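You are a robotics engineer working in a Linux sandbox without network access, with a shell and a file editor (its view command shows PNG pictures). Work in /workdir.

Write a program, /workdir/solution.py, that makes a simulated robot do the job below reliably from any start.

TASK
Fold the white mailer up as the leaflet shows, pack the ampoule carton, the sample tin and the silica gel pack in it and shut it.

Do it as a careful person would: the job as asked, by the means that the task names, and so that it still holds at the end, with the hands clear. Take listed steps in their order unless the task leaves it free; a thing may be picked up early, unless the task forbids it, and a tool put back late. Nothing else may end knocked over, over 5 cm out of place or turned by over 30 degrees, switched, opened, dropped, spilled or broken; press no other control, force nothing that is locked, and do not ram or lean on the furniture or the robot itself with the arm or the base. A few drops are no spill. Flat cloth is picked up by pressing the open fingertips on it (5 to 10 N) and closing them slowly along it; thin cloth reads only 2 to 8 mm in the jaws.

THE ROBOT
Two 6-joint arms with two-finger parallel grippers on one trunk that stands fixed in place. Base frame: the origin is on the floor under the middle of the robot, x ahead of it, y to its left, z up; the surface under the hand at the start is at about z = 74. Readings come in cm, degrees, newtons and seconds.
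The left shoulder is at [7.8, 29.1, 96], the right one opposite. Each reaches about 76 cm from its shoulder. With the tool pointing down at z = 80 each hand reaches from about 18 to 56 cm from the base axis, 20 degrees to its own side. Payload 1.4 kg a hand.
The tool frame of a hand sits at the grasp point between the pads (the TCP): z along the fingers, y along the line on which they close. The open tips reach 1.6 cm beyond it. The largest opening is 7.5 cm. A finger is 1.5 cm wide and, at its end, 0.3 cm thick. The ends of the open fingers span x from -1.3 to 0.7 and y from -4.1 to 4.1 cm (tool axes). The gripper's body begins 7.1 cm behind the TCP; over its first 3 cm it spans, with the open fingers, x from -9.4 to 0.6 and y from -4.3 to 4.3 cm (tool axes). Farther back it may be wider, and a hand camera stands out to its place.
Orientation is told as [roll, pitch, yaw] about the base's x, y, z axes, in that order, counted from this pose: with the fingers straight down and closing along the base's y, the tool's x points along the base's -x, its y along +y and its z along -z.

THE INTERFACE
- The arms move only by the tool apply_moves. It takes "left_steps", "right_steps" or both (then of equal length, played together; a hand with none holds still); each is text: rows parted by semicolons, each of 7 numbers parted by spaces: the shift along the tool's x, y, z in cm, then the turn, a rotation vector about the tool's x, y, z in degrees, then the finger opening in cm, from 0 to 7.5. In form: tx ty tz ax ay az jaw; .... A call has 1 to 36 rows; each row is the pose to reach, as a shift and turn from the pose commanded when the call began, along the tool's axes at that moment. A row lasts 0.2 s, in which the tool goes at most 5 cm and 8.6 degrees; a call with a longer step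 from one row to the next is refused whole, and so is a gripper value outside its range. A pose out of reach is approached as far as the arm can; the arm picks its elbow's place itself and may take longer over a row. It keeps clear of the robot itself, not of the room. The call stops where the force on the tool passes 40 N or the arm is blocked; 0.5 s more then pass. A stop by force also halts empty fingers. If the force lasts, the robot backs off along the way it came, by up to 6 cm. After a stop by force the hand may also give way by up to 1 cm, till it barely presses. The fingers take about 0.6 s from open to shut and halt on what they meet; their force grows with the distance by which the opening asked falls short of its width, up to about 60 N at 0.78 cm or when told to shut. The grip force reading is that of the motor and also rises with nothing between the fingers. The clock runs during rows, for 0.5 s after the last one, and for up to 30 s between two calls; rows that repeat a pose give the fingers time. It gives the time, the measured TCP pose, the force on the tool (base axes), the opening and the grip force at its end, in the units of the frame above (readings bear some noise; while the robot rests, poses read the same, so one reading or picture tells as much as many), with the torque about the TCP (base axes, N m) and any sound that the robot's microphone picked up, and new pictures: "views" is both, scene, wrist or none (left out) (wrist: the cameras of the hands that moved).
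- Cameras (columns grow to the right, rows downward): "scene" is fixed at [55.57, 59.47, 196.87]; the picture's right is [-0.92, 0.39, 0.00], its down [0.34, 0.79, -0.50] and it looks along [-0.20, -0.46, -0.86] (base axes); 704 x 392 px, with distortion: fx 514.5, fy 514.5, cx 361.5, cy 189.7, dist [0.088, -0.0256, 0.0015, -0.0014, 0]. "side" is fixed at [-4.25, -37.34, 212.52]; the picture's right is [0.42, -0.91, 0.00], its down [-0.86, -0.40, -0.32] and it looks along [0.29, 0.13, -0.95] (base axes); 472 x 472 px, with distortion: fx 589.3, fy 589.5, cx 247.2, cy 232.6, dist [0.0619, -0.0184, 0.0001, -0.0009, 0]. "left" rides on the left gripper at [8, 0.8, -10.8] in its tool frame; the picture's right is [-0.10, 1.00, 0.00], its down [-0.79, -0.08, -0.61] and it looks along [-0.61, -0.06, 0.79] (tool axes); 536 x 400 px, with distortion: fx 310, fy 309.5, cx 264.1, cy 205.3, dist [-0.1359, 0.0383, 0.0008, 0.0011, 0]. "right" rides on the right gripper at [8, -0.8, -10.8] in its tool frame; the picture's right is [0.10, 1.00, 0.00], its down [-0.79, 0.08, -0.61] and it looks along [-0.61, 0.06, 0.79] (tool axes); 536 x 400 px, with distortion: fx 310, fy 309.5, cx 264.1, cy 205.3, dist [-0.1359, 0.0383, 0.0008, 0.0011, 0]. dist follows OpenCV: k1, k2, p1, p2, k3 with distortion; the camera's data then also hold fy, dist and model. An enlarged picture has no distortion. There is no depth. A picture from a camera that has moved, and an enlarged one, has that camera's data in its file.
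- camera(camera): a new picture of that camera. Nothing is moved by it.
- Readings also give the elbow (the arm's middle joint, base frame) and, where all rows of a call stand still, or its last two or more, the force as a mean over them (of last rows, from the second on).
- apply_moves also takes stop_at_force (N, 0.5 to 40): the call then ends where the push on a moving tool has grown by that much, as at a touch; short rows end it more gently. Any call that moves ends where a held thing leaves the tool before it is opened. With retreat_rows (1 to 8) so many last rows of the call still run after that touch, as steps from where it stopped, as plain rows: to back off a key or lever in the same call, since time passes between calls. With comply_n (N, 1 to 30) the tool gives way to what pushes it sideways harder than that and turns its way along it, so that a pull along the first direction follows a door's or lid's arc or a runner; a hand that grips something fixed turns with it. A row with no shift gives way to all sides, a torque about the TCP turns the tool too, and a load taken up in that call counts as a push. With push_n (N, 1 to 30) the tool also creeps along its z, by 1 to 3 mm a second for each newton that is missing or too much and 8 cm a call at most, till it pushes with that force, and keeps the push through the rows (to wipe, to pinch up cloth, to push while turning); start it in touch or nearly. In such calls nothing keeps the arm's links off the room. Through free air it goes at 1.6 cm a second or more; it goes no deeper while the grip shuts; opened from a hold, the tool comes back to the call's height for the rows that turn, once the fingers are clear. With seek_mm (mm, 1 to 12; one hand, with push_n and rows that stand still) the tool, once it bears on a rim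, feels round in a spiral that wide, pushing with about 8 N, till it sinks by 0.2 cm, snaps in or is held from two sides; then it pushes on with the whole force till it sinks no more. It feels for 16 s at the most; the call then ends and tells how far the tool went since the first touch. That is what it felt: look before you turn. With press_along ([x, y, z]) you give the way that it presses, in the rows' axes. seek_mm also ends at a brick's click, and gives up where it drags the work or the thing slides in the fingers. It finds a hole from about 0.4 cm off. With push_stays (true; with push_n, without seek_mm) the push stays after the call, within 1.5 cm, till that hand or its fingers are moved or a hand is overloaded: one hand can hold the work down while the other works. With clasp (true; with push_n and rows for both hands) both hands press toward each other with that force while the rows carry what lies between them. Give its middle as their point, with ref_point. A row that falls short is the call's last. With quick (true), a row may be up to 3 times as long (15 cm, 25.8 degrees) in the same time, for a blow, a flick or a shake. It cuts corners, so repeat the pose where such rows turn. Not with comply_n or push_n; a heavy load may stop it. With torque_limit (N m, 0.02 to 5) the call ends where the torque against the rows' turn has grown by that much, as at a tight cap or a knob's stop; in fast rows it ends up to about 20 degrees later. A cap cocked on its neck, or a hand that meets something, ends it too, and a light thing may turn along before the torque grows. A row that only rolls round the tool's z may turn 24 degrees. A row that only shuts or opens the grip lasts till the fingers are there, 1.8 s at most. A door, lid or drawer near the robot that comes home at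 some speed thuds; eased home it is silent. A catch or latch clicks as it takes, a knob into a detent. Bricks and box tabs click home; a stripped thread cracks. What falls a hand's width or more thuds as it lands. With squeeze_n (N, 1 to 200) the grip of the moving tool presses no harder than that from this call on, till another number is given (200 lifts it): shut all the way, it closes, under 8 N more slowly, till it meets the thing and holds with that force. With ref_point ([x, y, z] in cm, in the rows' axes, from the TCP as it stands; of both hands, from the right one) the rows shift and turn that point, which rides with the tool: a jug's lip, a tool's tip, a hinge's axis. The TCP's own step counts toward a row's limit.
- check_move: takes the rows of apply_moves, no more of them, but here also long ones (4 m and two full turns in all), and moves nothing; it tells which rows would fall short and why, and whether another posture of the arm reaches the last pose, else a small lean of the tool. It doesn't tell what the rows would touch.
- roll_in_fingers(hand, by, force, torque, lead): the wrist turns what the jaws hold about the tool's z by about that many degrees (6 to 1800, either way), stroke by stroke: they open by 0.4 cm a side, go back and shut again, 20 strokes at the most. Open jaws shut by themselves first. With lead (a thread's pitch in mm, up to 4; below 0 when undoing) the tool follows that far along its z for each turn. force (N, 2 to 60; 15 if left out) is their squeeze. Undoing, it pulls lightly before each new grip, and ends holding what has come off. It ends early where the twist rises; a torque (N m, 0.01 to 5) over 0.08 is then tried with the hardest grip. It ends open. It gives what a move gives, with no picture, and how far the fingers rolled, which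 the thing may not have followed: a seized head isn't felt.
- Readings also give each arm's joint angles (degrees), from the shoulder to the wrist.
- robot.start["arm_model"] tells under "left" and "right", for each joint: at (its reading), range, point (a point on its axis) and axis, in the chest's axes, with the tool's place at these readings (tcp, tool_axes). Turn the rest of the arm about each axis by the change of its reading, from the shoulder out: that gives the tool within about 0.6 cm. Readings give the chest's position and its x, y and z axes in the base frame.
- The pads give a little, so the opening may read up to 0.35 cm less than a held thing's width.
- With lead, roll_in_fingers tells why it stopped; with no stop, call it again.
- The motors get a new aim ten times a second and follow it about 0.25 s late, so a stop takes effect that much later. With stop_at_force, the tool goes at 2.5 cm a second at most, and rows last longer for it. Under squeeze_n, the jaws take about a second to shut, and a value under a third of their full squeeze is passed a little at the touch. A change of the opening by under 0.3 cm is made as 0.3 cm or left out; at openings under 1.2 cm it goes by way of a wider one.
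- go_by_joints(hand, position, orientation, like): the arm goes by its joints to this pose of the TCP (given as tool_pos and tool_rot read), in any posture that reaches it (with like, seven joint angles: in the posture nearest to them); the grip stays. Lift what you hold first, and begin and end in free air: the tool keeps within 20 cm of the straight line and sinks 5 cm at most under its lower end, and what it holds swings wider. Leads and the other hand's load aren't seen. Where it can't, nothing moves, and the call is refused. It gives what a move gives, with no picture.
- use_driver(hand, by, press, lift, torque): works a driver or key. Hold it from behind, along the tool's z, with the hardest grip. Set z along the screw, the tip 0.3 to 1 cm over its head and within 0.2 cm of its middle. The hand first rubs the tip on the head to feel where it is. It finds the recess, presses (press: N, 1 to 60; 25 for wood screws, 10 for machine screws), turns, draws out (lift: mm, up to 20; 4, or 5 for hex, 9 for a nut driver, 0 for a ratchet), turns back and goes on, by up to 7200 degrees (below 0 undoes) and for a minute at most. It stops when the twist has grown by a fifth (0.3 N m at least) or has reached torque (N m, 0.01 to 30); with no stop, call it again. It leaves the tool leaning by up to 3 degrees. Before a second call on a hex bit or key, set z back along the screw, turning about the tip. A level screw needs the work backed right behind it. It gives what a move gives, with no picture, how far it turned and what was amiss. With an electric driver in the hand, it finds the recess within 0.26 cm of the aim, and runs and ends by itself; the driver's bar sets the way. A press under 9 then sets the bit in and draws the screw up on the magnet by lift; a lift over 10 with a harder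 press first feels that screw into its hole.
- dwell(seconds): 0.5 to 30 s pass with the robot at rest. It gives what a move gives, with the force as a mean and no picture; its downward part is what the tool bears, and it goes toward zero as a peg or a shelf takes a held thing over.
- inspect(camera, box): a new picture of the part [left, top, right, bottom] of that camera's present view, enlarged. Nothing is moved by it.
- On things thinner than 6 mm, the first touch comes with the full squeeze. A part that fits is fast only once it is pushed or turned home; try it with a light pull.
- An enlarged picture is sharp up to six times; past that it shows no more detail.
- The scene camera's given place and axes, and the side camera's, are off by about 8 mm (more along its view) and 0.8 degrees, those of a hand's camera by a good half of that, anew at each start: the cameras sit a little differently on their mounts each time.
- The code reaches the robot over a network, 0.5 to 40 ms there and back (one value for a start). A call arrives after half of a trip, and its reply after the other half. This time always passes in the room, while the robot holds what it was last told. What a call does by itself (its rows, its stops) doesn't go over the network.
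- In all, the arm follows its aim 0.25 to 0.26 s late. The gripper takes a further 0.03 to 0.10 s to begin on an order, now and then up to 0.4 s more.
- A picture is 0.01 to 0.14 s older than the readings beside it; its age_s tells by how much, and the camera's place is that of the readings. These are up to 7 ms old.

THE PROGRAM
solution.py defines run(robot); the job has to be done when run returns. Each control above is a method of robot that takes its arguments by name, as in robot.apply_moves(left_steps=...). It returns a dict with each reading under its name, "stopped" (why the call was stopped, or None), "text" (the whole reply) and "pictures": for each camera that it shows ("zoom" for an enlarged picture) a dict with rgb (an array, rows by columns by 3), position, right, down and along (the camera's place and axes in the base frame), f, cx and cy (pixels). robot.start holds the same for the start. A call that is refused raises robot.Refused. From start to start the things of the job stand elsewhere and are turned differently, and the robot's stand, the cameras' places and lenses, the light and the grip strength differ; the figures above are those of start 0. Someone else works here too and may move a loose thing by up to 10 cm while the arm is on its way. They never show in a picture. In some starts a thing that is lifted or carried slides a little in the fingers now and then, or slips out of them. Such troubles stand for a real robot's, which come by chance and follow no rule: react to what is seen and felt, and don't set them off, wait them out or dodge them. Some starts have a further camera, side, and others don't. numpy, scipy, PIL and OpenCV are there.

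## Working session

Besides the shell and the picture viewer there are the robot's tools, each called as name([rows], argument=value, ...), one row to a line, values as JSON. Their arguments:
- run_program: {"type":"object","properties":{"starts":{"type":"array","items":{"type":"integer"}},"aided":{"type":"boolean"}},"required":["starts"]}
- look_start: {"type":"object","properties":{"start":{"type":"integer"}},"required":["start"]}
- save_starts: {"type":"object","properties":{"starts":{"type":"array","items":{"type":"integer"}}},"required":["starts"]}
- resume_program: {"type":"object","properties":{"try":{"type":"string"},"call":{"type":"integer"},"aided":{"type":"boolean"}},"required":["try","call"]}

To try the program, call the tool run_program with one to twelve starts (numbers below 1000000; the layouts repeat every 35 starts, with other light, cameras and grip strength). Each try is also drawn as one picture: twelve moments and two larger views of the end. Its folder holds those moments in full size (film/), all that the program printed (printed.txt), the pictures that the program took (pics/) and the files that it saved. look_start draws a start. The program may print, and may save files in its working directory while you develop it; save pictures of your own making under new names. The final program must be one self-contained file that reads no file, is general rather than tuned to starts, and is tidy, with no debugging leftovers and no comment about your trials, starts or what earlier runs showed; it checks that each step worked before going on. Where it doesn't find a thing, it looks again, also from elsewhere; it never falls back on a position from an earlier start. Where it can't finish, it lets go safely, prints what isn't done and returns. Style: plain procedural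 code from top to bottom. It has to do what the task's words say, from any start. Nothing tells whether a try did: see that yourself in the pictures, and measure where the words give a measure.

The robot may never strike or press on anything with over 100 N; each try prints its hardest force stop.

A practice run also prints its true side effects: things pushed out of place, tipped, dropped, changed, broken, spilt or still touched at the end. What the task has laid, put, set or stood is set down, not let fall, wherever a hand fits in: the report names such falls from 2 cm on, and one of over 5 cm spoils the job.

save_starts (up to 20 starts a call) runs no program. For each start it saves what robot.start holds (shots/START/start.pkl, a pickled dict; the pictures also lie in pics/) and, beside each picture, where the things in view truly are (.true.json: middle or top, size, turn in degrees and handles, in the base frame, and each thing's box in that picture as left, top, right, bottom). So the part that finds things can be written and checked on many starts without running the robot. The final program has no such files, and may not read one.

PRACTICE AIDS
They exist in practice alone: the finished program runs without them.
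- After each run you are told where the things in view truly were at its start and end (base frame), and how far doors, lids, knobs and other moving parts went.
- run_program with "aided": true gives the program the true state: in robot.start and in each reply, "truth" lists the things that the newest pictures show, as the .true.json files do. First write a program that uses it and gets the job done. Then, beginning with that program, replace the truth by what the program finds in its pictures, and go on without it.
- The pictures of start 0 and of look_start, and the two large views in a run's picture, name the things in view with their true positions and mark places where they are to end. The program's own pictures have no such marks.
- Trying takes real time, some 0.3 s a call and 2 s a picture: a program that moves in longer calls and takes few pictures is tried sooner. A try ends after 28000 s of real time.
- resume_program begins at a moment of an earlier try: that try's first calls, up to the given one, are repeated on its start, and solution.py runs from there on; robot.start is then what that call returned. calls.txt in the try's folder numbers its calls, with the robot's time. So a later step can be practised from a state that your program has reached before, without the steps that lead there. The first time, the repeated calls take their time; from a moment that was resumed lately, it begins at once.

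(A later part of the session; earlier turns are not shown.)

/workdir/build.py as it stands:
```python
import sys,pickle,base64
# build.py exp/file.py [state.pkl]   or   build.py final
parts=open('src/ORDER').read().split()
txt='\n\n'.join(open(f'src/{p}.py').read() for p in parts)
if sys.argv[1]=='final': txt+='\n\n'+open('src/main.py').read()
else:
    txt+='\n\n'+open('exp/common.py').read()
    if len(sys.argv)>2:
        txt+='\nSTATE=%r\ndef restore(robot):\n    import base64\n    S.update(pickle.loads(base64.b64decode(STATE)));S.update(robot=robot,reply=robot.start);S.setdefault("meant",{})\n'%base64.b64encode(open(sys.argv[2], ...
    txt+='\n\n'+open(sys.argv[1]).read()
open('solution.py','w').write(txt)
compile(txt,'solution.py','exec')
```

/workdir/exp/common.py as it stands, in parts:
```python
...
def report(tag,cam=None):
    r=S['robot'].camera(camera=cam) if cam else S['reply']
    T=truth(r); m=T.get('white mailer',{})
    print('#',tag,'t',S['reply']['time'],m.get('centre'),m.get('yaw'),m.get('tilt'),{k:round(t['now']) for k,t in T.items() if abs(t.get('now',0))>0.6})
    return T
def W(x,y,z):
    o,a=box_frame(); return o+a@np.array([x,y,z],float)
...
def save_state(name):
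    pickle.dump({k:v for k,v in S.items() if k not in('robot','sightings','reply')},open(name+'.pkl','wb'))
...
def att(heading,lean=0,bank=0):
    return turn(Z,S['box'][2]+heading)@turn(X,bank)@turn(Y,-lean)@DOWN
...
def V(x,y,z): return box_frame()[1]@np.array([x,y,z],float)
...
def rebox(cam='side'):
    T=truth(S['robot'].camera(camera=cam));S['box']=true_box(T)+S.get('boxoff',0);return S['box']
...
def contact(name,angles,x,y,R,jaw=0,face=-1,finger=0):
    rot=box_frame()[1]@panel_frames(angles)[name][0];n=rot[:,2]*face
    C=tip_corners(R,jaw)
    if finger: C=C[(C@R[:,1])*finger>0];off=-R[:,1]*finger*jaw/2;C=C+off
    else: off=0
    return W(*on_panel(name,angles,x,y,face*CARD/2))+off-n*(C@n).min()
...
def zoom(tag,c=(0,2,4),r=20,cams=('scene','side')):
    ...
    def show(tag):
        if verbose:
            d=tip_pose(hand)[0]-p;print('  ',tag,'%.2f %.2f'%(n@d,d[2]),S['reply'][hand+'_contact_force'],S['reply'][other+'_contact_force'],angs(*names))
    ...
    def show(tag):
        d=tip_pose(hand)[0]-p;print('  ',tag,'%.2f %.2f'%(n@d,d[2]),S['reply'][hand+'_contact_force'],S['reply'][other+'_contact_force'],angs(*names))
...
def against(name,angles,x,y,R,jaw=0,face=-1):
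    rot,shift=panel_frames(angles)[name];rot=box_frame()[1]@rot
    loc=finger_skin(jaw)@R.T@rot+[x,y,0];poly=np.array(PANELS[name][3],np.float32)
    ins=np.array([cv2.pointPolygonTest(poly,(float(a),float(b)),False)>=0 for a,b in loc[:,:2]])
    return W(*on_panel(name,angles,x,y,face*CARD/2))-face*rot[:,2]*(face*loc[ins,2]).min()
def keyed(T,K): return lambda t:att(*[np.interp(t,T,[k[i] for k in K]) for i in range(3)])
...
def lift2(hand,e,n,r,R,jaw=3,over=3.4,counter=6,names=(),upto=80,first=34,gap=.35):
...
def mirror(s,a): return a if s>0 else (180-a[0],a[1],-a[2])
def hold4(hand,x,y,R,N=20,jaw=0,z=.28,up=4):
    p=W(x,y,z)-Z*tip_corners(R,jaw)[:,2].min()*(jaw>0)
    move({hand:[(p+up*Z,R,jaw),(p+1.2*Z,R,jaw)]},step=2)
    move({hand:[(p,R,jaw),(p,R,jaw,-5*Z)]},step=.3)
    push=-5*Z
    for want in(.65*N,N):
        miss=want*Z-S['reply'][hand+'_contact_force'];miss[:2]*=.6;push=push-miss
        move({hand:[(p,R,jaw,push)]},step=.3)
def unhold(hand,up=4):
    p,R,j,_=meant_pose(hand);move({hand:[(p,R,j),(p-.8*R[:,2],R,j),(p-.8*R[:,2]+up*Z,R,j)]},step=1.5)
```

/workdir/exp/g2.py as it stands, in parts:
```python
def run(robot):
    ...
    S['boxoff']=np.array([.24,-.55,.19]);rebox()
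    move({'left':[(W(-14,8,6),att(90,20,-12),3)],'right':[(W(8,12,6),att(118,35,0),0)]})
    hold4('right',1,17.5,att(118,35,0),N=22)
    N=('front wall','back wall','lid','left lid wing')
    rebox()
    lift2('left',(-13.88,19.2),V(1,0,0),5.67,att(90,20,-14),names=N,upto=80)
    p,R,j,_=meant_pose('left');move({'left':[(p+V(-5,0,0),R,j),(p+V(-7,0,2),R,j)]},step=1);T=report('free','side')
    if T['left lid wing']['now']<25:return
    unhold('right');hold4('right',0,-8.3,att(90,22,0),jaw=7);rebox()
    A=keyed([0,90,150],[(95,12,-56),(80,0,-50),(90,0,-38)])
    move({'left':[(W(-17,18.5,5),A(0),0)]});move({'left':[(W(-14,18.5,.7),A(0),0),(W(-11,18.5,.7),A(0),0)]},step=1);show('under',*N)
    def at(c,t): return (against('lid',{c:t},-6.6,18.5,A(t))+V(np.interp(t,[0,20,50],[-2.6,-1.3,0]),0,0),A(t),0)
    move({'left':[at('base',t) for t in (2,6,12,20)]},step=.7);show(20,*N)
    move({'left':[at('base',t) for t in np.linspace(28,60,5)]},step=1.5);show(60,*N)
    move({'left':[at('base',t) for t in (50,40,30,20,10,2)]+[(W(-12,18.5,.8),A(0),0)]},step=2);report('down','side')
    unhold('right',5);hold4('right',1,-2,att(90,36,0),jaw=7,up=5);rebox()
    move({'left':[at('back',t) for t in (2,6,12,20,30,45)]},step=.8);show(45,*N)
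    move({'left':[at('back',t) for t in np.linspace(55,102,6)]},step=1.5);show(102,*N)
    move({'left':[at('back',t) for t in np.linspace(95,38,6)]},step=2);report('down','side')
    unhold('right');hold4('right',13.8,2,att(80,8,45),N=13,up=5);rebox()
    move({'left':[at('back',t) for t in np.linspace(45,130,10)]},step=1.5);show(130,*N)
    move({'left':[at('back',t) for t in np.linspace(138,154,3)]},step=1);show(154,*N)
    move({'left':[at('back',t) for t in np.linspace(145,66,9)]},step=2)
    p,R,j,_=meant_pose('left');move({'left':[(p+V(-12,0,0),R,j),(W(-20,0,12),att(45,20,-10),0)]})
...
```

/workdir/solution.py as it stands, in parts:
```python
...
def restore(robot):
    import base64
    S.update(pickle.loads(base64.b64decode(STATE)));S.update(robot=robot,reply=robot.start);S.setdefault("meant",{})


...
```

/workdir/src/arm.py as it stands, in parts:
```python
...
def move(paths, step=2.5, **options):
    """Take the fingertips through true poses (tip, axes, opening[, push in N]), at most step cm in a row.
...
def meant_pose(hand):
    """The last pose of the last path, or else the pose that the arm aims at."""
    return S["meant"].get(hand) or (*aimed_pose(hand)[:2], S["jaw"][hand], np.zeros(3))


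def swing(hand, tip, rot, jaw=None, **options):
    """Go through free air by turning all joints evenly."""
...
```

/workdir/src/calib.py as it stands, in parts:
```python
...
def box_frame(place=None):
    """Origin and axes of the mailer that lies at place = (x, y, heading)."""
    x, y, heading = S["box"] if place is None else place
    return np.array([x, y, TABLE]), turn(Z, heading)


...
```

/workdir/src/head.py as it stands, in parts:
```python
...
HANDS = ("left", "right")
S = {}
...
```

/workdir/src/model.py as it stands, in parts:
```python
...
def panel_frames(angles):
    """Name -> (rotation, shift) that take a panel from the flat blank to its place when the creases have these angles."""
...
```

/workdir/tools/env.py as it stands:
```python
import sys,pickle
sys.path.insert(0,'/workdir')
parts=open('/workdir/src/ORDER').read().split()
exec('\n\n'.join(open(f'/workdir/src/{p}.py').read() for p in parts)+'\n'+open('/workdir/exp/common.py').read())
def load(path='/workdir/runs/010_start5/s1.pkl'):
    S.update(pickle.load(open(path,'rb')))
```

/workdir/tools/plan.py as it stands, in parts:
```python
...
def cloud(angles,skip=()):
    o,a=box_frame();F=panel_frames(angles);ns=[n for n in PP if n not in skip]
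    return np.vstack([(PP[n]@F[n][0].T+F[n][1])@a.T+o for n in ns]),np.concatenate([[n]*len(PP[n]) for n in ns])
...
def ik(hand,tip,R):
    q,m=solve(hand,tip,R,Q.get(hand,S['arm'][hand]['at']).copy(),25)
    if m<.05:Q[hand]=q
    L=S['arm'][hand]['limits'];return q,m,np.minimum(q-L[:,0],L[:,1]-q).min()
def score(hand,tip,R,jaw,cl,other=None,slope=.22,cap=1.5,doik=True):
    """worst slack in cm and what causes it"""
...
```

```bash
cd /workdir
python3 - <<'E'
s=open('/workdir/exp/g2.py').read()
s=s.replace("hold4('right',0,-8.3,att(90,22,0),jaw=7)","hold4('right',0,-9,att(150,12,0),jaw=4.5)")
s=s.replace("hold4('right',1,-2,att(90,36,0),jaw=7,up=5)","hold4('right',1,-2.2,att(135,38,0),jaw=7,up=5)")
open('/workdir/exp/g2.py','w').write(s)
E
cat > tmp/p2.py <<'E'
exec(open('/workdir/tools/plan.py').read())
S['box']=np.array([38.5,0,-88.])
for a in((150,12,0),(150,25,0),(170,20,0)):
    print(a,score('right',W(0,-9,.3),att(*a),4.5,cloud({'base':55,'front':55},('front',))))
for a in((135,38,0),(120,40,0),(150,40,0)):
  for y in(-2.2,-3):
    print(a,y,score('right',W(1,y,.3),att(*a),7,cloud({'back':102,'lid':6,'front':17},('base','front'))))
E
python3 tmp/p2.py
```

```text
(150, 12, 0) (np.float64(-0.11981189187342345), 'g-1:base')
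(150, 25, 0) (np.float64(0.8193117916837562), 'g-1:base')
(170, 20, 0) (np.float64(1.0875498832933093), 'g-1:base')
(135, 38, 0) -2.2 (np.float64(-1.4082657636161917), 'body:lid')
(135, 38, 0) -3 (np.float64(-0.9439068305028994), 'body:lid')
(120, 40, 0) -2.2 (np.float64(-0.8337497379601863), 'body:lid')
(120, 40, 0) -3 (np.float64(-0.37669801200685793), 'body:lid')
(150, 40, 0) -2.2 (np.float64(-1.5003561261365208), 'body:lid')
(150, 40, 0) -3 (np.float64(-1.3580728420503645), 'cam:front ear R')
```

```bash
cd /workdir; python3 - <<'E'
s=open('/workdir/exp/g2.py').read()
s=s.replace("att(150,12,0),jaw=4.5","att(168,22,0),jaw=4.2")
s=s.replace("hold4('right',1,-2.2,att(135,38,0),jaw=7,up=5)","hold4('right',1,-1.5,att(183,24,-28),N=22,up=5)")
open('/workdir/exp/g2.py','w').write(s)
E
python3 build.py exp/g2.py runs/024_start5/s1.pkl
```

```text
(no output)
```

resume_program(try="runs/024_start5", call=56, aided=true)

```text
start 5: the program ran to its end; ended at 208 s after 74 calls; force stops 0; side effects: sp box is still touched; picture: runs/041_start5/film.png
truly, at the start (base frame, cm): white mailer middle [35.9, -1.4, 74.1], turned -77.0 degrees; ampoule carton middle [27.2, 26.9, 74.8], turned 8.0 degrees; white mailer inside top [36.3, -1.3, 74.3], turned -77.0 degrees; sample tin middle [35.2, 38.1, 74.8], turned -43.0 degrees; silica gel pack middle [27.6, -31.3, 74.8], turned 17.0 degrees; white mailer left inner wall middle [31.5, 17.9, 74.1], turned to 0.0 degrees (shut 90.0, open 0.0); white mailer left wall top middle [32.3, 14.4, 74.1], turned to 0.0 degrees (shut 90.0, open 0.0); white mailer front wall middle [27.0, -3.4, 74.1], turned to 0.0 degrees (shut 90.0, open 0.0); white mailer left back ear middle [42.1, 12.0, 74.1],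 turned to 0.0 degrees (shut 90.0, open 0.0); white mailer right front ear middle [29.7, -14.7, 74.1], turned to -0.0 degrees (shut 90.0, open 0.0); white mailer left outer wall middle [33.1, 10.9, 74.1], turned to -0.0 degrees (shut 90.0, open 0.0); white mailer left front ear middle [24.5, 8.0, 74.1], turned to -0.0 degrees (shut 90.0, open 0.0); white mailer right outer wall middle [38.7, -13.6, 74.1], turned to -0.0 degrees (shut 90.0, open 0.0); white mailer left lid wing middle [51.3, 13.0, 74.1], turned to 0.0 degrees (shut 90.0, open 0.0); white mailer right wall top middle [39.5, -17.1, 74.1], turned to 0.0 degrees (shut 90.0, open 0.0); white mailer back wall middle [44.8, 0.7, 74.1], turned to -0.0 degrees (shut 90.0, open 0.0)
truly, at the end (base frame, cm): white mailer middle [40.5, -0.9, 74.1], turned -85.0 degrees; ampoule carton middle [27.2, 26.9, 74.8], turned 8.0 degrees; white mailer inside top [40.9, -0.9, 74.3], turned -85.0 degrees; sample tin middle [35.2, 38.1, 74.8], turned -43.0 degrees; white mailer front wall middle [33.6, -1.5, 77.2], turned to 71.1 degrees (shut 90.0, open 0.0); white mailer left outer wall middle [39.4, 11.6, 74.1], turned to 0.0 degrees (shut 90.0, open 0.0); white mailer back wall middle [47.7, -0.3, 77.2], turned to 67.0 degrees (shut 90.0, open 0.0); white mailer right front ear middle [34.6, -13.1, 77.1], turned to -1.3 degrees (shut 90.0, open 0.0); white mailer left back ear middle [46.6, 11.3, 77.0], turned to -1.2 degrees (shut 90.0, open 0.0); white mailer left front ear middle [32.5, 10.0, 77.1], turned to -1.4 degrees (shut 90.0, open 0.0); white mailer left wall top middle [39.0, 15.2, 74.2], turned to 0.0 degrees (shut 90.0, open 0.0); white mailer left lid wing middle [48.2, 10.0, 86.1], turned to 36.2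 degrees (shut 90.0, open 0.0); white mailer lid middle [50.4, 0.0, 85.7], turned to 7.5 degrees (shut 90.0, open 0.0); white mailer left inner wall middle [38.7, 18.7, 74.2], turned to -0.0 degrees (shut 90.0, open 0.0); white mailer right outer wall middle [41.6, -13.5, 74.2], turned to 0.0 degrees (shut 90.0, open 0.0); white mailer right wall top middle [42.0, -17.0, 74.2], turned to 0.3 degrees (shut 90.0, open 0.0)
truly, parts that move: white mailer left inner wall turns from 90 (shut) to 0 (open) degrees: 0 at the start, 0 to 0 on the way, -0 at the end; white mailer left wall top turns from 90 (shut) to 0 (open) degrees: 0 at the start, 0 to 0.1 on the way, 0 at the end; white mailer front wall turns from 90 (shut) to 0 (open) degrees: 0 at the start, 0 to 134.3 on the way, 71.1 at the end; white mailer left back ear turns from 90 (shut) to 0 (open) degrees: 0 at the start, -4.4 to 0.1 on the way, -1.2 at the end; white mailer right front ear turns from 90 (shut) to 0 (open) degrees: -0 at the start, -1.4 to 1.3 on the way, -1.3 at the end; white mailer left outer wall turns from 90 (shut) to 0 (open) degrees: -0 at the start, -0 to 2.1 on the way, 0 at the end; white mailer left front ear turns from 90 (shut) to 0 (open) degrees: -0 at the start, -1.4 to 0.1 on the way, -1.4 at the end; white mailer right outer wall turns from 90 (shut) to 0 (open) degrees: -0 at the start, -0 to 2.3 on the way, 0 at the end
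, 77.1] [38.5, 0.0, 74.2] -86.0 0
# free t 108.9 [38.5, 0.0, 74.2] -86.0 0 {'left lid wing': 36}
   under l [-11.1  18.5   0.8] [ 1. -1.  1.] r [ 0.5 -9.3  0.3] [ 1. -1. 19.] [0.0, -0.0, 0.0, 36.2] [38.6, 0.1, 74.2] -86.0 0
   20 l [-8.3 18.1  5.4] [-2.  2. -3.] r [ 0.6 -9.2  0.3] [ 1. -2. 19.] [9.9, 4.3, 0.7, 53.6] [38.6, 0.0, 75.2] -87.0 10
   60 l [-7.2  8.5 19.5] [-2.  4. -0.] r [ 0.7 -9.   0.3] [ 1. -2. 20.] [52.0, 7.9, 2.9, 38.6] [36.7, -0.5, 78.8] -89.0 52
# down t 135.0 [38.9, -0.4, 75.3] -89.0 11 {'front wall': 11, 'left lid wing': 36, 'right outer wall': 2, 'left outer wall': 2}
   45 l [-7.6 17.2  6.4] [-4.  2. -3.] r [ 1.  -2.   0.1] [ 1. -1. 17.] [17.0, 28.7, 6.6, 53.6] [39.3, -0.5, 74.1] -91.0 0
   102 l [-7.5  4.4 11.8] [-5.  4.  0.] r [ 1.  -1.9  0.1] [ 1. -1. 18.] [17.0, 102.0, 6.6, 36.6] [39.4, -0.6, 74.1] -92.0 0
# down t 153.6 [39.4, -0.6, 74.1] -92.0 0 {'left lid wing': 37, 'front wall': 17, 'lid': 1, 'back wall': 44}
   130 l [-6.4 -1.5 10.3] [ 1.  2. -1.] r [13.5  2.2  0.1] [ 1.  1. 11.] [None, None, 4.6, 36.2] [39.2, -0.7, 74.1] -91.0 0
   154 l [-6.3 -4.5  6.5] [-1.  1.  3.] r [13.5  2.2  0.1] [-0. -0. 11.] [None, None, 23.2, 36.2] [39.2, -0.7, 74.1] -91.0 0
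# free t 179.8 [39.2, -0.7, 74.2] -91.0 0 {'right back ear': -1, 'right front ear': 1, 'left lid wing': 36, 'left back ear': -1}
time 179.8
   45 l [-4.2  1.4  0.2] [-2. -1. 19.] r [ 5.9 -9.9  2.9] [-0. -3. -4.] [41.3, 1.2, None, 68.7] [39.7, -0.8, 74.1] -89.0 0
   105 l [-4.1  1.6  0.2] [-1. -0. 17.] r [ 5.8 -4.7  5.4] [ 1. -5. -0.] [87.7, 1.2, None, 67.6] [40.3, -0.9, 74.1] -86.0 0
   150 l [-4.1  1.6  0.2] [-0. -0. 17.] r [ 5.5 -1.8  3.4] [ 2. -5.  4.] [132.3, 0.2, -1.2, 67.6] [40.3, -0.9, 74.1] -86.0 0
# 10 t 202.9 [40.3, -0.9, 74.1] -86.0 0 {'right front ear': -1, 'front wall': 134, 'back wall': 68, 'left front ear': -1, 'left back ear': -1, 'right back ear': -1, 'left lid wing': 36}
   10 l [-4.1  1.6  0.2] [-0.  0. 16.] r [ 6.  -2.4  2.4] [ 0. -3.  5.] [134.3, -1.4, -1.2, 67.6] [40.3, -0.9, 74.1] -86.0 0
# 25 t 204.1 [40.3, -0.9, 74.1] -86.0 0 {'right front ear': -1, 'front wall': 107, 'back wall': 68, 'left front ear': -1, 'left back ear': -1, 'left lid wing': 36}
   25 l [-4.1  1.6  0.2] [ 0. -0. 16.] r [ 7.5 -4.   1. ] [ 1. -5.  4.] [106.8, -1.4, None, 67.6] [40.3, -0.9, 74.1] -86.0 0
# free t 207.6 [40.5, -0.9, 74.1] -85.0 0 {'front wall': 71, 'back wall': 67, 'right front ear': -1, 'left back ear': -1, 'left front ear': -1, 'left lid wing': 36, 'lid': 8}
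time 207.6
```

```bash
cd /workdir; sed -n 6,12p runs/041_start5/printed.txt
```

```text
# free t 108.9 [38.5, 0.0, 74.2] -86.0 0 {'left lid wing': 36}
   under l [-11.1  18.5   0.8] [ 1. -1.  1.] r [ 0.5 -9.3  0.3] [ 1. -1. 19.] [0.0, -0.0, 0.0, 36.2] [38.6, 0.1, 74.2] -86.0 0
   20 l [-8.3 18.1  5.4] [-2.  2. -3.] r [ 0.6 -9.2  0.3] [ 1. -2. 19.] [9.9, 4.3, 0.7, 53.6] [38.6, 0.0, 75.2] -87.0 10
   60 l [-7.2  8.5 19.5] [-2.  4. -0.] r [ 0.7 -9.   0.3] [ 1. -2. 20.] [52.0, 7.9, 2.9, 38.6] [36.7, -0.5, 78.8] -89.0 52
# down t 135.0 [38.9, -0.4, 75.3] -89.0 11 {'front wall': 11, 'left lid wing': 36, 'right outer wall': 2, 'left outer wall': 2}
   45 l [-7.6 17.2  6.4] [-4.  2. -3.] r [ 1.  -2.   0.1] [ 1. -1. 17.] [17.0, 28.7, 6.6, 53.6] [39.3, -0.5, 74.1] -91.0 0
   102 l [-7.5  4.4 11.8] [-5.  4.  0.] r [ 1.  -1.9  0.1] [ 1. -1. 18.] [17.0, 102.0, 6.6, 36.6] [39.4, -0.6, 74.1] -92.0 0
```

```bash
cd /workdir; tail -3 runs/041_start5/calls.txt; grep -n "179.8" runs/041_start5/calls.txt
cat >> exp/common.py <<'E'
def fold_ear(s,which,ang,upto=150,z=8.1,N=()):
    hand=HANDS[s>0];name='%s ear %s'%(which,'LR'[s>0])
    K=[(20,-6,37),(89,29,35),(131,28,26)] if which=='front' else [(114,14,59),(87,30,47),(67,32,19)]
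    A=keyed([0,75,150],[mirror(s,k) for k in K]);y=-z if which=='front' else z
    def at(t,back=0):
        a={**ang,name:t};n=box_frame()[1]@panel_frames(a)[name][0][:,2]
        return (contact(name,a,13.3*s,y,A(t))-back*n,A(t),0)
    p,R,j=at(0,2)
    move({hand:[(p+V(5*s,0,8),R,0)]});move({hand:[(p+V(4*s,0,1),R,0),(p,R,0),at(0,.3)]},step=1.2)
    a0=0
    for a1 in(45,90,upto):
        move({hand:[at(t) for t in np.linspace(a0,a1,5)[1:]]},step=.8);a0=a1;show(a1,*N)
    move({hand:[at(t) for t in np.linspace(upto,45,6)[1:]]},step=2);p,R,j=at(45)
    move({hand:[(p+V(4*s,0,1),R,0),(p+V(8*s,0,8),R,0)]});report('ear','side')
E
cat > exp/g3.py <<'E'
def run(robot):
    restore(robot);rebox()
    N=('front wall','right front ear','right back ear','back wall')
    A=keyed([17,85,150],[(176,10,-25),(174,26,-18),(171,38,-3)])
    at=lambda t,f=0:(against('front',{'front':t},5.5,-11.7,A(t)),A(t),0,f*V(0,np.sin(np.radians(t)),np.cos(np.radians(t))))
    move({'right':[at(t,f) for t,f in((70,0),(90,2),(110,4),(135,6))]},step=.6);show(135,*N)
    for t,f in((142,12),(150,18),(155,24)):
        move({'right':[at(t,f)]},step=.3);report(f,'side');show(f,*N)
    move({'right':[at(t,f) for t,f in((135,6),(110,3),(85,0),(55,0))]},step=1.2);report('free','side')
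    p,R,j,_=meant_pose('right');move({'right':[(p+V(3,-1,6),R,0)]})
    unhold('left',2);hold4('left',-3,-.5,att(0,25,0),N=16,up=2);rebox()
    ang={'front':71,'back':68}
    swing('right',W(16,-12,10),att(90,0,20))
    fold_ear(1,'front',ang,N=N)
    fold_ear(1,'back',ang,N=N)
    zoom('a',(5,0,3),14)
    save_state('s4');print('time',S['reply']['time'])
E
python3 build.py exp/g3.py runs/041_start5/s3.pkl
```

```text
128 204.4 s inspect
129 207.6 s apply_moves
130 207.7 s camera
108:108 179.8 s apply_moves
```

resume_program(try="runs/041_start5", call=130, aided=true)

```text
start 5: the program crashed; ended at 246 s after 26 calls; force stops 0; side effects: sp box is still touched; picture: runs/042_start5/film.png
truly, at the start (base frame, cm): white mailer middle [35.9, -1.4, 74.1], turned -77.0 degrees; ampoule carton middle [27.2, 26.9, 74.8], turned 8.0 degrees; white mailer inside top [36.3, -1.3, 74.3], turned -77.0 degrees; sample tin middle [35.2, 38.1, 74.8], turned -43.0 degrees; silica gel pack middle [27.6, -31.3, 74.8], turned 17.0 degrees; white mailer left inner wall middle [31.5, 17.9, 74.1], turned to 0.0 degrees (shut 90.0, open 0.0); white mailer left wall top middle [32.3, 14.4, 74.1], turned to 0.0 degrees (shut 90.0, open 0.0); white mailer front wall middle [27.0, -3.4, 74.1], turned to 0.0 degrees (shut 90.0, open 0.0); white mailer left back ear middle [42.1, 12.0, 74.1], turned to 0.0 degrees (shut 90.0, open 0.0); white mailer right front ear middle [29.7, -14.7, 74.1], turned to -0.0 degrees (shut 90.0, open 0.0); white mailer left outer wall middle [33.1, 10.9, 74.1], turned to -0.0 degrees (shut 90.0, open 0.0); white mailer left front ear middle [24.5, 8.0, 74.1], turned to -0.0 degrees (shut 90.0, open 0.0); white mailer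 right outer wall middle [38.7, -13.6, 74.1], turned to -0.0 degrees (shut 90.0, open 0.0); white mailer left lid wing middle [51.3, 13.0, 74.1], turned to 0.0 degrees (shut 90.0, open 0.0); white mailer right wall top middle [39.5, -17.1, 74.1], turned to 0.0 degrees (shut 90.0, open 0.0); white mailer back wall middle [44.8, 0.7, 74.1], turned to -0.0 degrees (shut 90.0, open 0.0)
truly, at the end (base frame, cm): white mailer middle [40.5, -0.9, 74.1], turned -85.0 degrees; ampoule carton middle [27.2, 26.9, 74.8], turned 8.0 degrees; white mailer inside top [40.9, -0.8, 74.3], turned -85.0 degrees; sample tin middle [35.2, 38.1, 74.8], turned -43.0 degrees; silica gel pack middle [27.6, -31.3, 74.8], turned 17.0 degrees; white mailer front wall middle [34.0, -1.5, 77.3], turned to 79.4 degrees (shut 90.0, open 0.0); white mailer left outer wall middle [39.4, 11.7, 74.1], turned to 0.0 degrees (shut 90.0, open 0.0); white mailer back wall middle [47.7, -0.2, 77.2], turned to 66.9 degrees (shut 90.0, open 0.0); white mailer left front ear middle [31.7, 9.6, 77.0], turned to -30.5 degrees (shut 90.0, open 0.0); white mailer left back ear middle [46.6, 11.3, 77.0], turned to -1.1 degrees (shut 90.0, open 0.0); white mailer left wall top middle [39.0, 15.2, 74.2], turned to 0.0 degrees (shut 90.0, open 0.0); white mailer right inner wall middle [42.3, -20.5, 74.2], turned to -0.0 degrees (shut 90.0, open 0.0); white mailer right wall top middle [42.0, -17.0, 74.2], turned to 0.3 degrees (shut 90.0, open 0.0); white mailer right front ear middle [37.4, -10.9, 77.7], turned to 75.1 degrees (shut 90.0, open 0.0); white mailer lid middle [50.5, 0.0, 85.7], turned to 7.5 degrees (shut 90.0, open 0.0); white mailer left lid wing middle [48.2, 10.0, 86.1], turned to 36.1 degrees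 (shut 90.0, open 0.0)
truly, parts that move: white mailer left inner wall turns from 90 (shut) to 0 (open) degrees: 0 at the start, 0 to 0 on the way, -0 at the end; white mailer left wall top turns from 90 (shut) to 0 (open) degrees: 0 at the start, 0 to 0.1 on the way, 0 at the end; white mailer front wall turns from 90 (shut) to 0 (open) degrees: 0 at the start, 0 to 157.1 on the way, 79.4 at the end; white mailer left back ear turns from 90 (shut) to 0 (open) degrees: 0 at the start, -4.4 to 0.1 on the way, -1.1 at the end; white mailer right front ear turns from 90 (shut) to 0 (open) degrees: -0 at the start, -63.3 to 147.1 on the way, 75.1 at the end; white mailer left outer wall turns from 90 (shut) to 0 (open) degrees: -0 at the start, -0 to 2.1 on the way, 0 at the end; white mailer left front ear turns from 90 (shut) to 0 (open) degrees: -0 at the start, -63.3 to 0.1 on the way, -30.5 at the end; white mailer right outer wall turns from 90 (shut) to 0 (open) degrees: -0 at the start, -0 to 2.3 on the way, 0 at the end
   135 l [-4.2  0.9  0.2] [-0.  0. 16.] r [ 5.7 -1.9  4.6] [ 0. -5.  4.] [135.1, -1.5, -1.2, 67.0] [40.5, -0.9, 74.1] -85.0 0
# 12 t 213.1 [40.5, -0.9, 74.1] -85.0 0 {'right front ear': -14, 'front wall': 142, 'back wall': 67, 'left front ear': -14, 'left back ear': -1, 'right back ear': -1, 'left lid wing': 36}
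   12 l [-4.2  0.9  0.2] [ 0. -0. 16.] r [ 5.8 -1.3  4. ] [ 2. -6.  9.] [142.3, -14.2, -1.2, 66.9] [40.5, -0.9, 74.1] -85.0 0
# 18 t 214.4 [40.5, -0.9, 74.1] -85.0 0 {'right front ear': -32, 'front wall': 149, 'left front ear': -32, 'back wall': 67, 'left back ear': -1, 'right back ear': -1, 'left lid wing': 36}
   18 l [-4.2  0.9  0.2] [ 1. -0. 16.] r [ 5.9 -0.9  3.4] [ 3. -8. 16.] [148.8, -31.8, -1.1, 66.9] [40.5, -0.9, 74.1] -85.0 0
# 24 t 215.4 [40.5, -0.9, 74.1] -85.0 0 {'right front ear': -63, 'front wall': 157, 'left front ear': -63, 'back wall': 67, 'left back ear': -1, 'right back ear': -1}
   24 l [-4.2  0.9  0.2] [-0. -0. 18.] r [ 6.  -0.6  2.7] [-2. -5.  9.] [156.9, -62.6, -1.1, 66.9] [40.5, -0.9, 74.1] -85.0 0
# free t 218.7 [40.5, -0.9, 74.1] -85.0 0 {'right front ear': -31, 'front wall': 86, 'back wall': 67, 'left back ear': -1, 'left front ear': -31, 'left lid wing': 36, 'lid': 8}
   45 l [-3.3 -0.3  0.3] [-1. -0. 15.] r [12.7 -4.2  3. ] [ 0. -2. -1.] [82.2, 37.3, -1.1, 66.9] [40.5, -0.9, 74.1] -85.0 0
   90 l [-3.3 -0.4  0.3] [-0. -1. 15.] r [ 9.8 -2.5  3.5] [ 0. -2.  0.] [82.3, 83.3, -1.1, 66.9] [40.5, -0.9, 74.1] -85.0 0
   150 l [-3.3 -0.4  0.3] [-0.  0. 14.] r [ 5.8 -3.6  3.2] [ 1. -1.  0.] [79.4, 147.1, -1.1, 66.9] [40.5, -0.9, 74.1] -85.0 0
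# ear t 246.2 [40.5, -0.9, 74.1] -85.0 0 {'front wall': 79, 'back wall': 67, 'left front ear': -30, 'left back ear': -1, 'right front ear': 75, 'lid': 8, 'left lid wing': 36}
Traceback (most recent call last):
  File "solution.py", line 808, in run
    fold_ear(1,'back',ang,N=N)
    ~~~~~~~~^^^^^^^^^^^^^^^^^^
  File "solution.py", line 781, in fold_ear
    move({hand:[(p+V(5*s,0,8),R,0)]});move({hand:[(p+V(4*s,0,1),R,0),(p,R,0),at(0,.3)]},step=1.2)
    ~~~~^^^^^^^^^^^^^^^^^^^^^^^^^^^^^
  File "solution.py", line 266, in move
    raise Trouble("the %s hand cannot reach %s" % (hand, np.round(p1, 1)))
<run_path>.Trouble: the right hand cannot reach [ 51.8 -18.8  83.1]
```

```bash
cd /workdir; head -9 runs/042_start5/printed.txt
```

```text
   135 l [-4.2  0.9  0.2] [-0.  0. 16.] r [ 5.7 -1.9  4.6] [ 0. -5.  4.] [135.1, -1.5, -1.2, 67.0] [40.5, -0.9, 74.1] -85.0 0
# 12 t 213.1 [40.5, -0.9, 74.1] -85.0 0 {'right front ear': -14, 'front wall': 142, 'back wall': 67, 'left front ear': -14, 'left back ear': -1, 'right back ear': -1, 'left lid wing': 36}
   12 l [-4.2  0.9  0.2] [ 0. -0. 16.] r [ 5.8 -1.3  4. ] [ 2. -6.  9.] [142.3, -14.2, -1.2, 66.9] [40.5, -0.9, 74.1] -85.0 0
# 18 t 214.4 [40.5, -0.9, 74.1] -85.0 0 {'right front ear': -32, 'front wall': 149, 'left front ear': -32, 'back wall': 67, 'left back ear': -1, 'right back ear': -1, 'left lid wing': 36}
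   18 l [-4.2  0.9  0.2] [ 1. -0. 16.] r [ 5.9 -0.9  3.4] [ 3. -8. 16.] [148.8, -31.8, -1.1, 66.9] [40.5, -0.9, 74.1] -85.0 0
# 24 t 215.4 [40.5, -0.9, 74.1] -85.0 0 {'right front ear': -63, 'front wall': 157, 'left front ear': -63, 'back wall': 67, 'left back ear': -1, 'right back ear': -1}
   24 l [-4.2  0.9  0.2] [-0. -0. 18.] r [ 6.  -0.6  2.7] [-2. -5.  9.] [156.9, -62.6, -1.1, 66.9] [40.5, -0.9, 74.1] -85.0 0
# free t 218.7 [40.5, -0.9, 74.1] -85.0 0 {'right front ear': -31, 'front wall': 86, 'back wall': 67, 'left back ear': -1, 'left front ear': -31, 'left lid wing': 36, 'lid': 8}
   45 l [-3.3 -0.3  0.3] [-1. -0. 15.] r [12.7 -4.2  3. ] [ 0. -2. -1.] [82.2, 37.3, -1.1, 66.9] [40.5, -0.9, 74.1] -85.0 0
```

```bash
cd /workdir
cat > tmp/p2.py <<'E'
exec(open('/workdir/tools/plan.py').read())
print(S['arm']['right']['limits'].T)
for x0,yaw in((40.5,-85),(40,-90),(38,-90)):
  S['box']=np.array([x0,-.9,yaw])
  for p in((13.3,7,2.5),(13.3,9,2.5),(17,9,3.5),(18.3,9,9.5)):
    for a in((114,14,59),(100,15,55)):
        q,m,mg=ik('right',W(*p),att(*a));print(x0,p,a,q.round(),round(m,1))
E
python3 tmp/p2.py
```

```text
[[-148.  -88.    2.  -88.    2. -118.]
 [ 173.  118.  175.   88.  178.  118.]]
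40.5 (13.3, 7, 2.5) (114, 14, 59) [  3.  81.  38.  78.  31. -28.] 0.0
40.5 (13.3, 7, 2.5) (100, 15, 55) [ 2. 59. 80. 32. 34. -1.] 0.0
40.5 (13.3, 9, 2.5) (114, 14, 59) [  3.  86.  26.  82.  31. -27.] 2.1
40.5 (13.3, 9, 2.5) (100, 15, 55) [ 2. 63. 72. 37. 34. -1.] 0.0
40.5 (17, 9, 3.5) (114, 14, 59) [ -1.  97.   3.  87.  33. -34.] 2.2
40.5 (17, 9, 3.5) (100, 15, 55) [-2. 64. 66. 47. 34. -9.] 0.0
40.5 (18.3, 9, 9.5) (114, 14, 59) [ -3.  90.   3.  87.  33. -36.] 5.1
40.5 (18.3, 9, 9.5) (100, 15, 55) [ -4.  59.  62.  59.  34. -12.] 0.0
40 (13.3, 7, 2.5) (114, 14, 59) [  1.  68.  63.  59.  31. -21.] 0.0
40 (13.3, 7, 2.5) (100, 15, 55) [ 1. 53. 94. 19. 35.  6.] 0.0
40 (13.3, 9, 2.5) (114, 14, 59) [  1.  74.  51.  65.  31. -21.] 0.0
40 (13.3, 9, 2.5) (100, 15, 55) [ 1. 56. 87. 23. 35.  5.] 0.0
40 (17, 9, 3.5) (114, 14, 59) [ -3.  76.  45.  76.  32. -29.] 0.0
40 (17, 9, 3.5) (100, 15, 55) [-4. 56. 83. 33. 34. -3.] 0.0
40 (18.3, 9, 9.5) (114, 14, 59) [ -5.  72.  40.  87.  32. -32.] 0.3
40 (18.3, 9, 9.5) (100, 15, 55) [-6. 50. 80. 46. 34. -6.] 0.0
38 (13.3, 7, 2.5) (114, 14, 59) [  1.  64.  73.  53.  31. -21.] 0.0
38 (13.3, 7, 2.5) (100, 15, 55) [  1.  50. 101.  16.  35.   6.] 0.0
38 (13.3, 9, 2.5) (114, 14, 59) [  1.  68.  63.  59.  31. -21.] 0.0
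38 (13.3, 9, 2.5) (100, 15, 55) [ 1. 53. 94. 19. 35.  6.] 0.0
38 (17, 9, 3.5) (114, 14, 59) [ -3.  70.  58.  70.  32. -30.] 0.0
38 (17, 9, 3.5) (100, 15, 55) [-4. 53. 90. 30. 34. -3.] 0.0
38 (18.3, 9, 9.5) (114, 14, 59) [ -5.  64.  55.  81.  32. -32.] 0.0
38 (18.3, 9, 9.5) (100, 15, 55) [-6. 46. 87. 42. 34. -6.] 0.0
```

```bash
cd /workdir; python3 - <<'E'
s=open('exp/common.py').read()
s=s.replace("[(114,14,59),(87,30,47),(67,32,19)]","[(100,15,55),(87,30,47),(67,32,19)]")
s=s.replace("""    for a1 in(45,90,upto):
        move({hand:[at(t) for t in np.linspace(a0,a1,5)[1:]]},step=.8);a0=a1;show(a1,*N)""","""    move({hand:[at(t) for t in np.linspace(0,upto,12)[1:]]},step=.8);show(name,*N)""")
s=s.replace("    move({hand:[(p+V(4*s,0,1),R,0),(p+V(8*s,0,8),R,0)]});report('ear','side')","    move({hand:[(p+V(4*s,0,1),R,0),(p+V(7*s,-2,7),att(*mirror(s,(90,15,30))),0)]})")
s+='''
def normal(name,a): return box_frame()[1]@panel_frames(a)[name][0][:,2]
def walls_up():
    move({'left':[(W(-14,8,6),att(90,20,-12),3)],'right':[(W(8,12,6),att(118,35,0),0)]})
    hold4('right',1,17.5,att(118,35,0),N=22)
    N=('front wall','back wall','lid')
    rebox()
    lift2('left',(-13.88,19.2),V(1,0,0),5.67,att(90,20,-14),names=N,upto=85)
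    p,R,j,_=meant_pose('left');move({'left':[(p+V(-5,0,0),R,j),(p+V(-7,0,2),R,j)]},step=1);T=report('free','side')
    unhold('right');hold4('right',0,-9,att(168,22,0),jaw=4.2);rebox()
    A=keyed([0,90,130],[(95,12,-56),(80,0,-50),(80,5,-35)])
    move({'left':[(W(-17,18.5,5),A(0),0)]});move({'left':[(W(-14,18.5,.7),A(0),0),(W(-11,18.5,.7),A(0),0)]},step=1)
    def at(c,t): return (against('lid',{c:t},-6.6,18.5,A(t))+V(np.interp(t,[0,20,50],[-2.6,-1.3,0]),0,0),A(t),0)
    move({'left':[at('base',t) for t in (2,6,12,20)]},step=.7)
    move({'left':[at('base',t) for t in np.linspace(28,60,5)]},step=1.5)
    move({'left':[at('base',t) for t in (50,40,30,20,10,2)]+[(W(-12,18.5,.8),A(0),0)]},step=2)
    unhold('right',5);hold4('right',1,-1.5,att(183,24,-28),N=22,up=5);rebox()
    move({'left':[at('back',t) for t in (2,6,12,20,30,45)]},step=.8)
    move({'left':[at('back',t) for t in np.linspace(55,102,6)]},step=1.5)
    move({'left':[at('back',t) for t in np.linspace(95,38,6)]},step=2)
    unhold('right');hold4('right',13.8,2,att(80,8,45),N=15,up=5);rebox()
    move({'left':[at('back',t) for t in np.linspace(45,130,10)]},step=1.5);show(130,*N)
    R=att(45,20,-10)
    at2=lambda t,f:(contact('lid',{'back':t},-3,13.5,R),R,0,f*normal('back',{'back':t}))
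    move({'left':[at2(132,4)]},step=.7);show('slid',*N)
    for t,f in((142,10),(152,14),(162,12)):
        move({'left':[at2(t,f)]},step=.3);show(t,'right back ear',*N)
    move({'left':[at2(t,f) for t,f in((145,5),(125,3),(110,1))]},step=1)
    move({'left':[(against('lid',{'back':t},-5,14.5,A(t)),A(t),0) for t in(100,85,70)]},step=1.5)
    p,R,j,_=meant_pose('left');move({'left':[(p+V(-14,1,2),R,j),(W(-20,0,12),att(45,20,-10),0)]})
    unhold('right');report('back free','side')
    move({'right':[(W(12,-12,7),att(170,15,-20),0)]});rebox()
    hold4('left',-4,1.3,att(0,22,0),up=9);rebox()
    N=('front wall','right front ear')
    A=keyed([17,85,150],[(176,10,-25),(174,26,-18),(171,38,-3)])
    at=lambda t,o=0,f=0:(against('front',{'front':t},5.5,-11.7,A(t))+V(0,o,0),A(t),0,f*normal('front',{'front':t}))
    move({'right':[(W(5.5,-14,3),A(0),0),(W(5.5,-13.2,.5),A(0),0)]},step=1)
    move({'right':[(W(5.5,-11.5,.5),A(0),0),(W(5.5,-10,.6),A(0),0),at(30,1.8),at(45,1.5)]},step=.4)
    move({'right':[at(t,0,5) for t in(60,75,90,105,120,135)]},step=.6);show(135,*N)
    for t,f in((145,14),(154,19),(163,15)):
        move({'right':[at(t,0,f)]},step=.3);show(t,*N)
    move({'right':[at(t,0,f) for t,f in((140,5),(110,2),(85,0),(65,0))]},step=1.2)
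    p,R,j,_=meant_pose('right');move({'right':[(p+V(3,-1,6),R,0)]});report('front free','side')
def ears(s,ang):
    hand,other=HANDS[s>0],HANDS[s<0]
    swing(hand,W(17*s,-10,10),att(*mirror(s,(90,10,20))))
    hold4(other,-3.5*s,-.5,att(*mirror(s,(0,25,0))),N=16,up=9 if s<0 else 2);rebox()
    fold_ear(s,'front',ang,N=('front wall',('left','right')[s>0]+' front ear'))
    fold_ear(s,'back',ang,N=('back wall',('left','right')[s>0]+' back ear'));report('ears','side')
'''
open('exp/common.py','w').write(s)
E
cat > exp/g4.py <<'E'
def run(robot):
    restore(robot)
    S['boxoff']=np.array([.24,-.55,.19]);rebox()
    walls_up();save_state('s3');print('time',S['reply']['time'])
    ang={'front':80,'back':80}
    unhold('left',2);ears(1,ang);unhold('left',10);ears(-1,ang)
    zoom('a',(0,0,3),18)
    save_state('s4');print('time',S['reply']['time'])
E
python3 build.py exp/g4.py runs/024_start5/s1.pkl
```

```text
(no output)
```

resume_program(try="runs/024_start5", call=56, aided=true)

```text
start 5: the program crashed; ended at 180 s after 52 calls; force stops 1, the hardest at 40 N; side effects: sp box right side is still touched; picture: runs/043_start5/film.png
truly, at the start (base frame, cm): white mailer middle [35.9, -1.4, 74.1], turned -77.0 degrees; ampoule carton middle [27.2, 26.9, 74.8], turned 8.0 degrees; white mailer inside top [36.3, -1.3, 74.3], turned -77.0 degrees; sample tin middle [35.2, 38.1, 74.8], turned -43.0 degrees; silica gel pack middle [27.6, -31.3, 74.8], turned 17.0 degrees; white mailer left inner wall middle [31.5, 17.9, 74.1], turned to 0.0 degrees (shut 90.0, open 0.0); white mailer left wall top middle [32.3, 14.4, 74.1], turned to 0.0 degrees (shut 90.0, open 0.0); white mailer front wall middle [27.0, -3.4, 74.1], turned to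 0.0 degrees (shut 90.0, open 0.0); white mailer left back ear middle [42.1, 12.0, 74.1], turned to 0.0 degrees (shut 90.0, open 0.0); white mailer right front ear middle [29.7, -14.7, 74.1], turned to -0.0 degrees (shut 90.0, open 0.0); white mailer left outer wall middle [33.1, 10.9, 74.1], turned to -0.0 degrees (shut 90.0, open 0.0); white mailer left front ear middle [24.5, 8.0, 74.1], turned to -0.0 degrees (shut 90.0, open 0.0); white mailer right outer wall middle [38.7, -13.6, 74.1], turned to -0.0 degrees (shut 90.0, open 0.0); white mailer left lid wing middle [51.3, 13.0, 74.1], turned to 0.0 degrees (shut 90.0, open 0.0); white mailer right wall top middle [39.5, -17.1, 74.1], turned to 0.0 degrees (shut 90.0, open 0.0); white mailer back wall middle [44.8, 0.7, 74.1], turned to -0.0 degrees (shut 90.0, open 0.0)
truly, at the end (base frame, cm): white mailer middle [39.3, -0.7, 74.2], turned -94.0 degrees; ampoule carton middle [27.2, 26.9, 74.8], turned 8.0 degrees; white mailer inside top [39.7, -0.8, 74.3], turned -94.0 degrees; sample tin middle [35.2, 38.1, 74.8], turned -43.0 degrees; silica gel pack middle [27.6, -31.3, 74.8], turned 17.0 degrees; white mailer right back ear middle [47.4, -13.0, 74.2], turned to 0.1 degrees (shut 90.0, open 0.0); white mailer right outer wall middle [38.3, -13.3, 74.1], turned to -0.0 degrees (shut 90.0, open 0.0); white mailer right wall top middle [38.1, -16.9, 74.1], turned to 0.1 degrees (shut 90.0, open 0.0); white mailer right inner wall middle [37.8, -20.4, 74.2], turned to -0.0 degrees (shut 90.0, open 0.0); white mailer left back ear middle [49.2, 10.1, 74.2], turned to 0.1 degrees (shut 90.0, open 0.0); white mailer back wall middle [48.5, -1.5, 74.2], turned to 0.0 degrees (shut 90.0, open 0.0); white mailer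 left lid wing middle [58.3, 7.9, 75.7], turned to 38.9 degrees (shut 90.0, open 0.0); white mailer lid middle [57.4, -2.2, 74.2], turned to -0.0 degrees (shut 90.0, open 0.0); white mailer right lid wing middle [56.6, -12.8, 74.2], turned to 0.2 degrees (shut 90.0, open 0.0); white mailer right front ear middle [29.6, -11.6, 75.1], turned to 0.1 degrees (shut 90.0, open 0.0); white mailer left outer wall middle [40.3, 11.8, 74.2], turned to -0.0 degrees (shut 90.0, open 0.0)
truly, parts that move: white mailer left inner wall turns from 90 (shut) to 0 (open) degrees: 0 at the start, 0 to 0 on the way, -0 at the end; white mailer left wall top turns from 90 (shut) to 0 (open) degrees: 0 at the start, 0 to 0.1 on the way, 0 at the end; white mailer front wall turns from 90 (shut) to 0 (open) degrees: 0 at the start, 0 to 51.4 on the way, 16.9 at the end; white mailer left back ear turns from 90 (shut) to 0 (open) degrees: 0 at the start, 0 to 0.1 on the way, 0.1 at the end; white mailer right front ear turns from 90 (shut) to 0 (open) degrees: -0 at the start, -0 to 0.1 on the way, 0.1 at the end; white mailer left outer wall turns from 90 (shut) to 0 (open) degrees: -0 at the start, -0 to 0.3 on the way, -0 at the end; white mailer left front ear turns from 90 (shut) to 0 (open) degrees: -0 at the start, -0 to -0 on the way, 0 at the end; white mailer right outer wall turns from 90 (shut) to 0 (open) degrees: -0 at the start, -0 to 0.4 on the way, -0 at the end
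   down -0.35 0.01 [-1.7, 0.5, 3.8] [-3.4, -2.4, 22.8] [None, -0.0, 0.0] [38.5, 0.0, 74.2] -86.0 0
   first 1.38 2.46 [0.6, 8.3, 1.2] [-2.0, -7.4, 24.3] [None, -0.0, 0.0] [38.5, 0.0, 74.2] -86.0 0
# set t 101.6 [38.5, 0.0, 74.2] -86.0 0 {'left lid wing': 7}
   45 1.43 2.46 [1.0, 4.6, -0.7] [-3.8, -5.7, 24.7] [None, -0.0, 0.0] [38.5, 0.0, 74.2] -86.0 0
   85 5.20 4.29 [-3.2, 2.5, 1.5] [-2.5, -2.1, 22.9] [None, -0.0, 0.0] [38.5, 0.0, 74.2] -86.0 0
# free t 109.3 [38.5, 0.0, 74.2] -86.0 0 {'left lid wing': 39}
!! stopped in row 8 (left hand): the force on the tool passed its limit at 40 N (the readings are from after the stop); the commanded pose is now the measured one []
   130 l [-6.4 -1.7  9.8] [ 0.  3. -0.] r [12.4  5.4  0.3] [ 3. -1.  8.] [16.9, 0.0, None] [39.3, -0.8, 74.2] -94.0 0
   slid l [-3.1  0.1  5.4] [-2. -3.  1.] r [12.4  5.4  0.3] [ 2. -0.  8.] [16.9, 0.0, None] [39.3, -0.8, 74.2] -94.0 0
   142 l [-3.8 -2.2  3.8] [-1. -1. -1.] r [12.4  5.4  0.3] [3. 0. 8.] [0.1, 16.9, 0.0, None] [39.3, -0.8, 74.2] -94.0 0
   152 l [-4.2 -3.8  2.5] [ 1.  2. -0.] r [12.4  5.4  0.3] [2. 1. 9.] [0.1, 16.9, 0.0, None] [39.3, -0.8, 74.2] -94.0 0
   162 l [-4.1 -3.3  1.3] [-1. -2.  0.] r [12.4  5.4  0.3] [ 3. -1.  8.] [0.1, 16.9, 0.0, None] [39.3, -0.8, 74.2] -94.0 0
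Traceback (most recent call last):
  File "solution.py", line 845, in run
    walls_up();save_state('s3');print('time',S['reply']['time'])
    ~~~~~~~~^^
  File "solution.py", line 815, in walls_up
    p,R,j,_=meant_pose('left');move({'left':[(p+V(-14,1,2),R,j),(W(-20,0,12),att(45,20,-10),0)]})
                               ~~~~^^^^^^^^^^^^^^^^^^^^^^^^^^^^^^^^^^^^^^^^^^^^^^^^^^^^^^^^^^^^^^
  File "solution.py", line 266, in move
    raise Trouble("the %s hand cannot reach %s" % (hand, np.round(p1, 1)))
<run_path>.Trouble: the left hand cannot reach [53.1 16.7 83.3]
```

```bash
cd /workdir; sed -n 6,14p runs/043_start5/printed.txt
```

```text
# free t 109.3 [38.5, 0.0, 74.2] -86.0 0 {'left lid wing': 39}
!! stopped in row 8 (left hand): the force on the tool passed its limit at 40 N (the readings are from after the stop); the commanded pose is now the measured one []
   130 l [-6.4 -1.7  9.8] [ 0.  3. -0.] r [12.4  5.4  0.3] [ 3. -1.  8.] [16.9, 0.0, None] [39.3, -0.8, 74.2] -94.0 0
   slid l [-3.1  0.1  5.4] [-2. -3.  1.] r [12.4  5.4  0.3] [ 2. -0.  8.] [16.9, 0.0, None] [39.3, -0.8, 74.2] -94.0 0
   142 l [-3.8 -2.2  3.8] [-1. -1. -1.] r [12.4  5.4  0.3] [3. 0. 8.] [0.1, 16.9, 0.0, None] [39.3, -0.8, 74.2] -94.0 0
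   152 l [-4.2 -3.8  2.5] [ 1.  2. -0.] r [12.4  5.4  0.3] [2. 1. 9.] [0.1, 16.9, 0.0, None] [39.3, -0.8, 74.2] -94.0 0
   162 l [-4.1 -3.3  1.3] [-1. -2.  0.] r [12.4  5.4  0.3] [ 3. -1.  8.] [0.1, 16.9, 0.0, None] [39.3, -0.8, 74.2] -94.0 0
Traceback (most recent call last):
```

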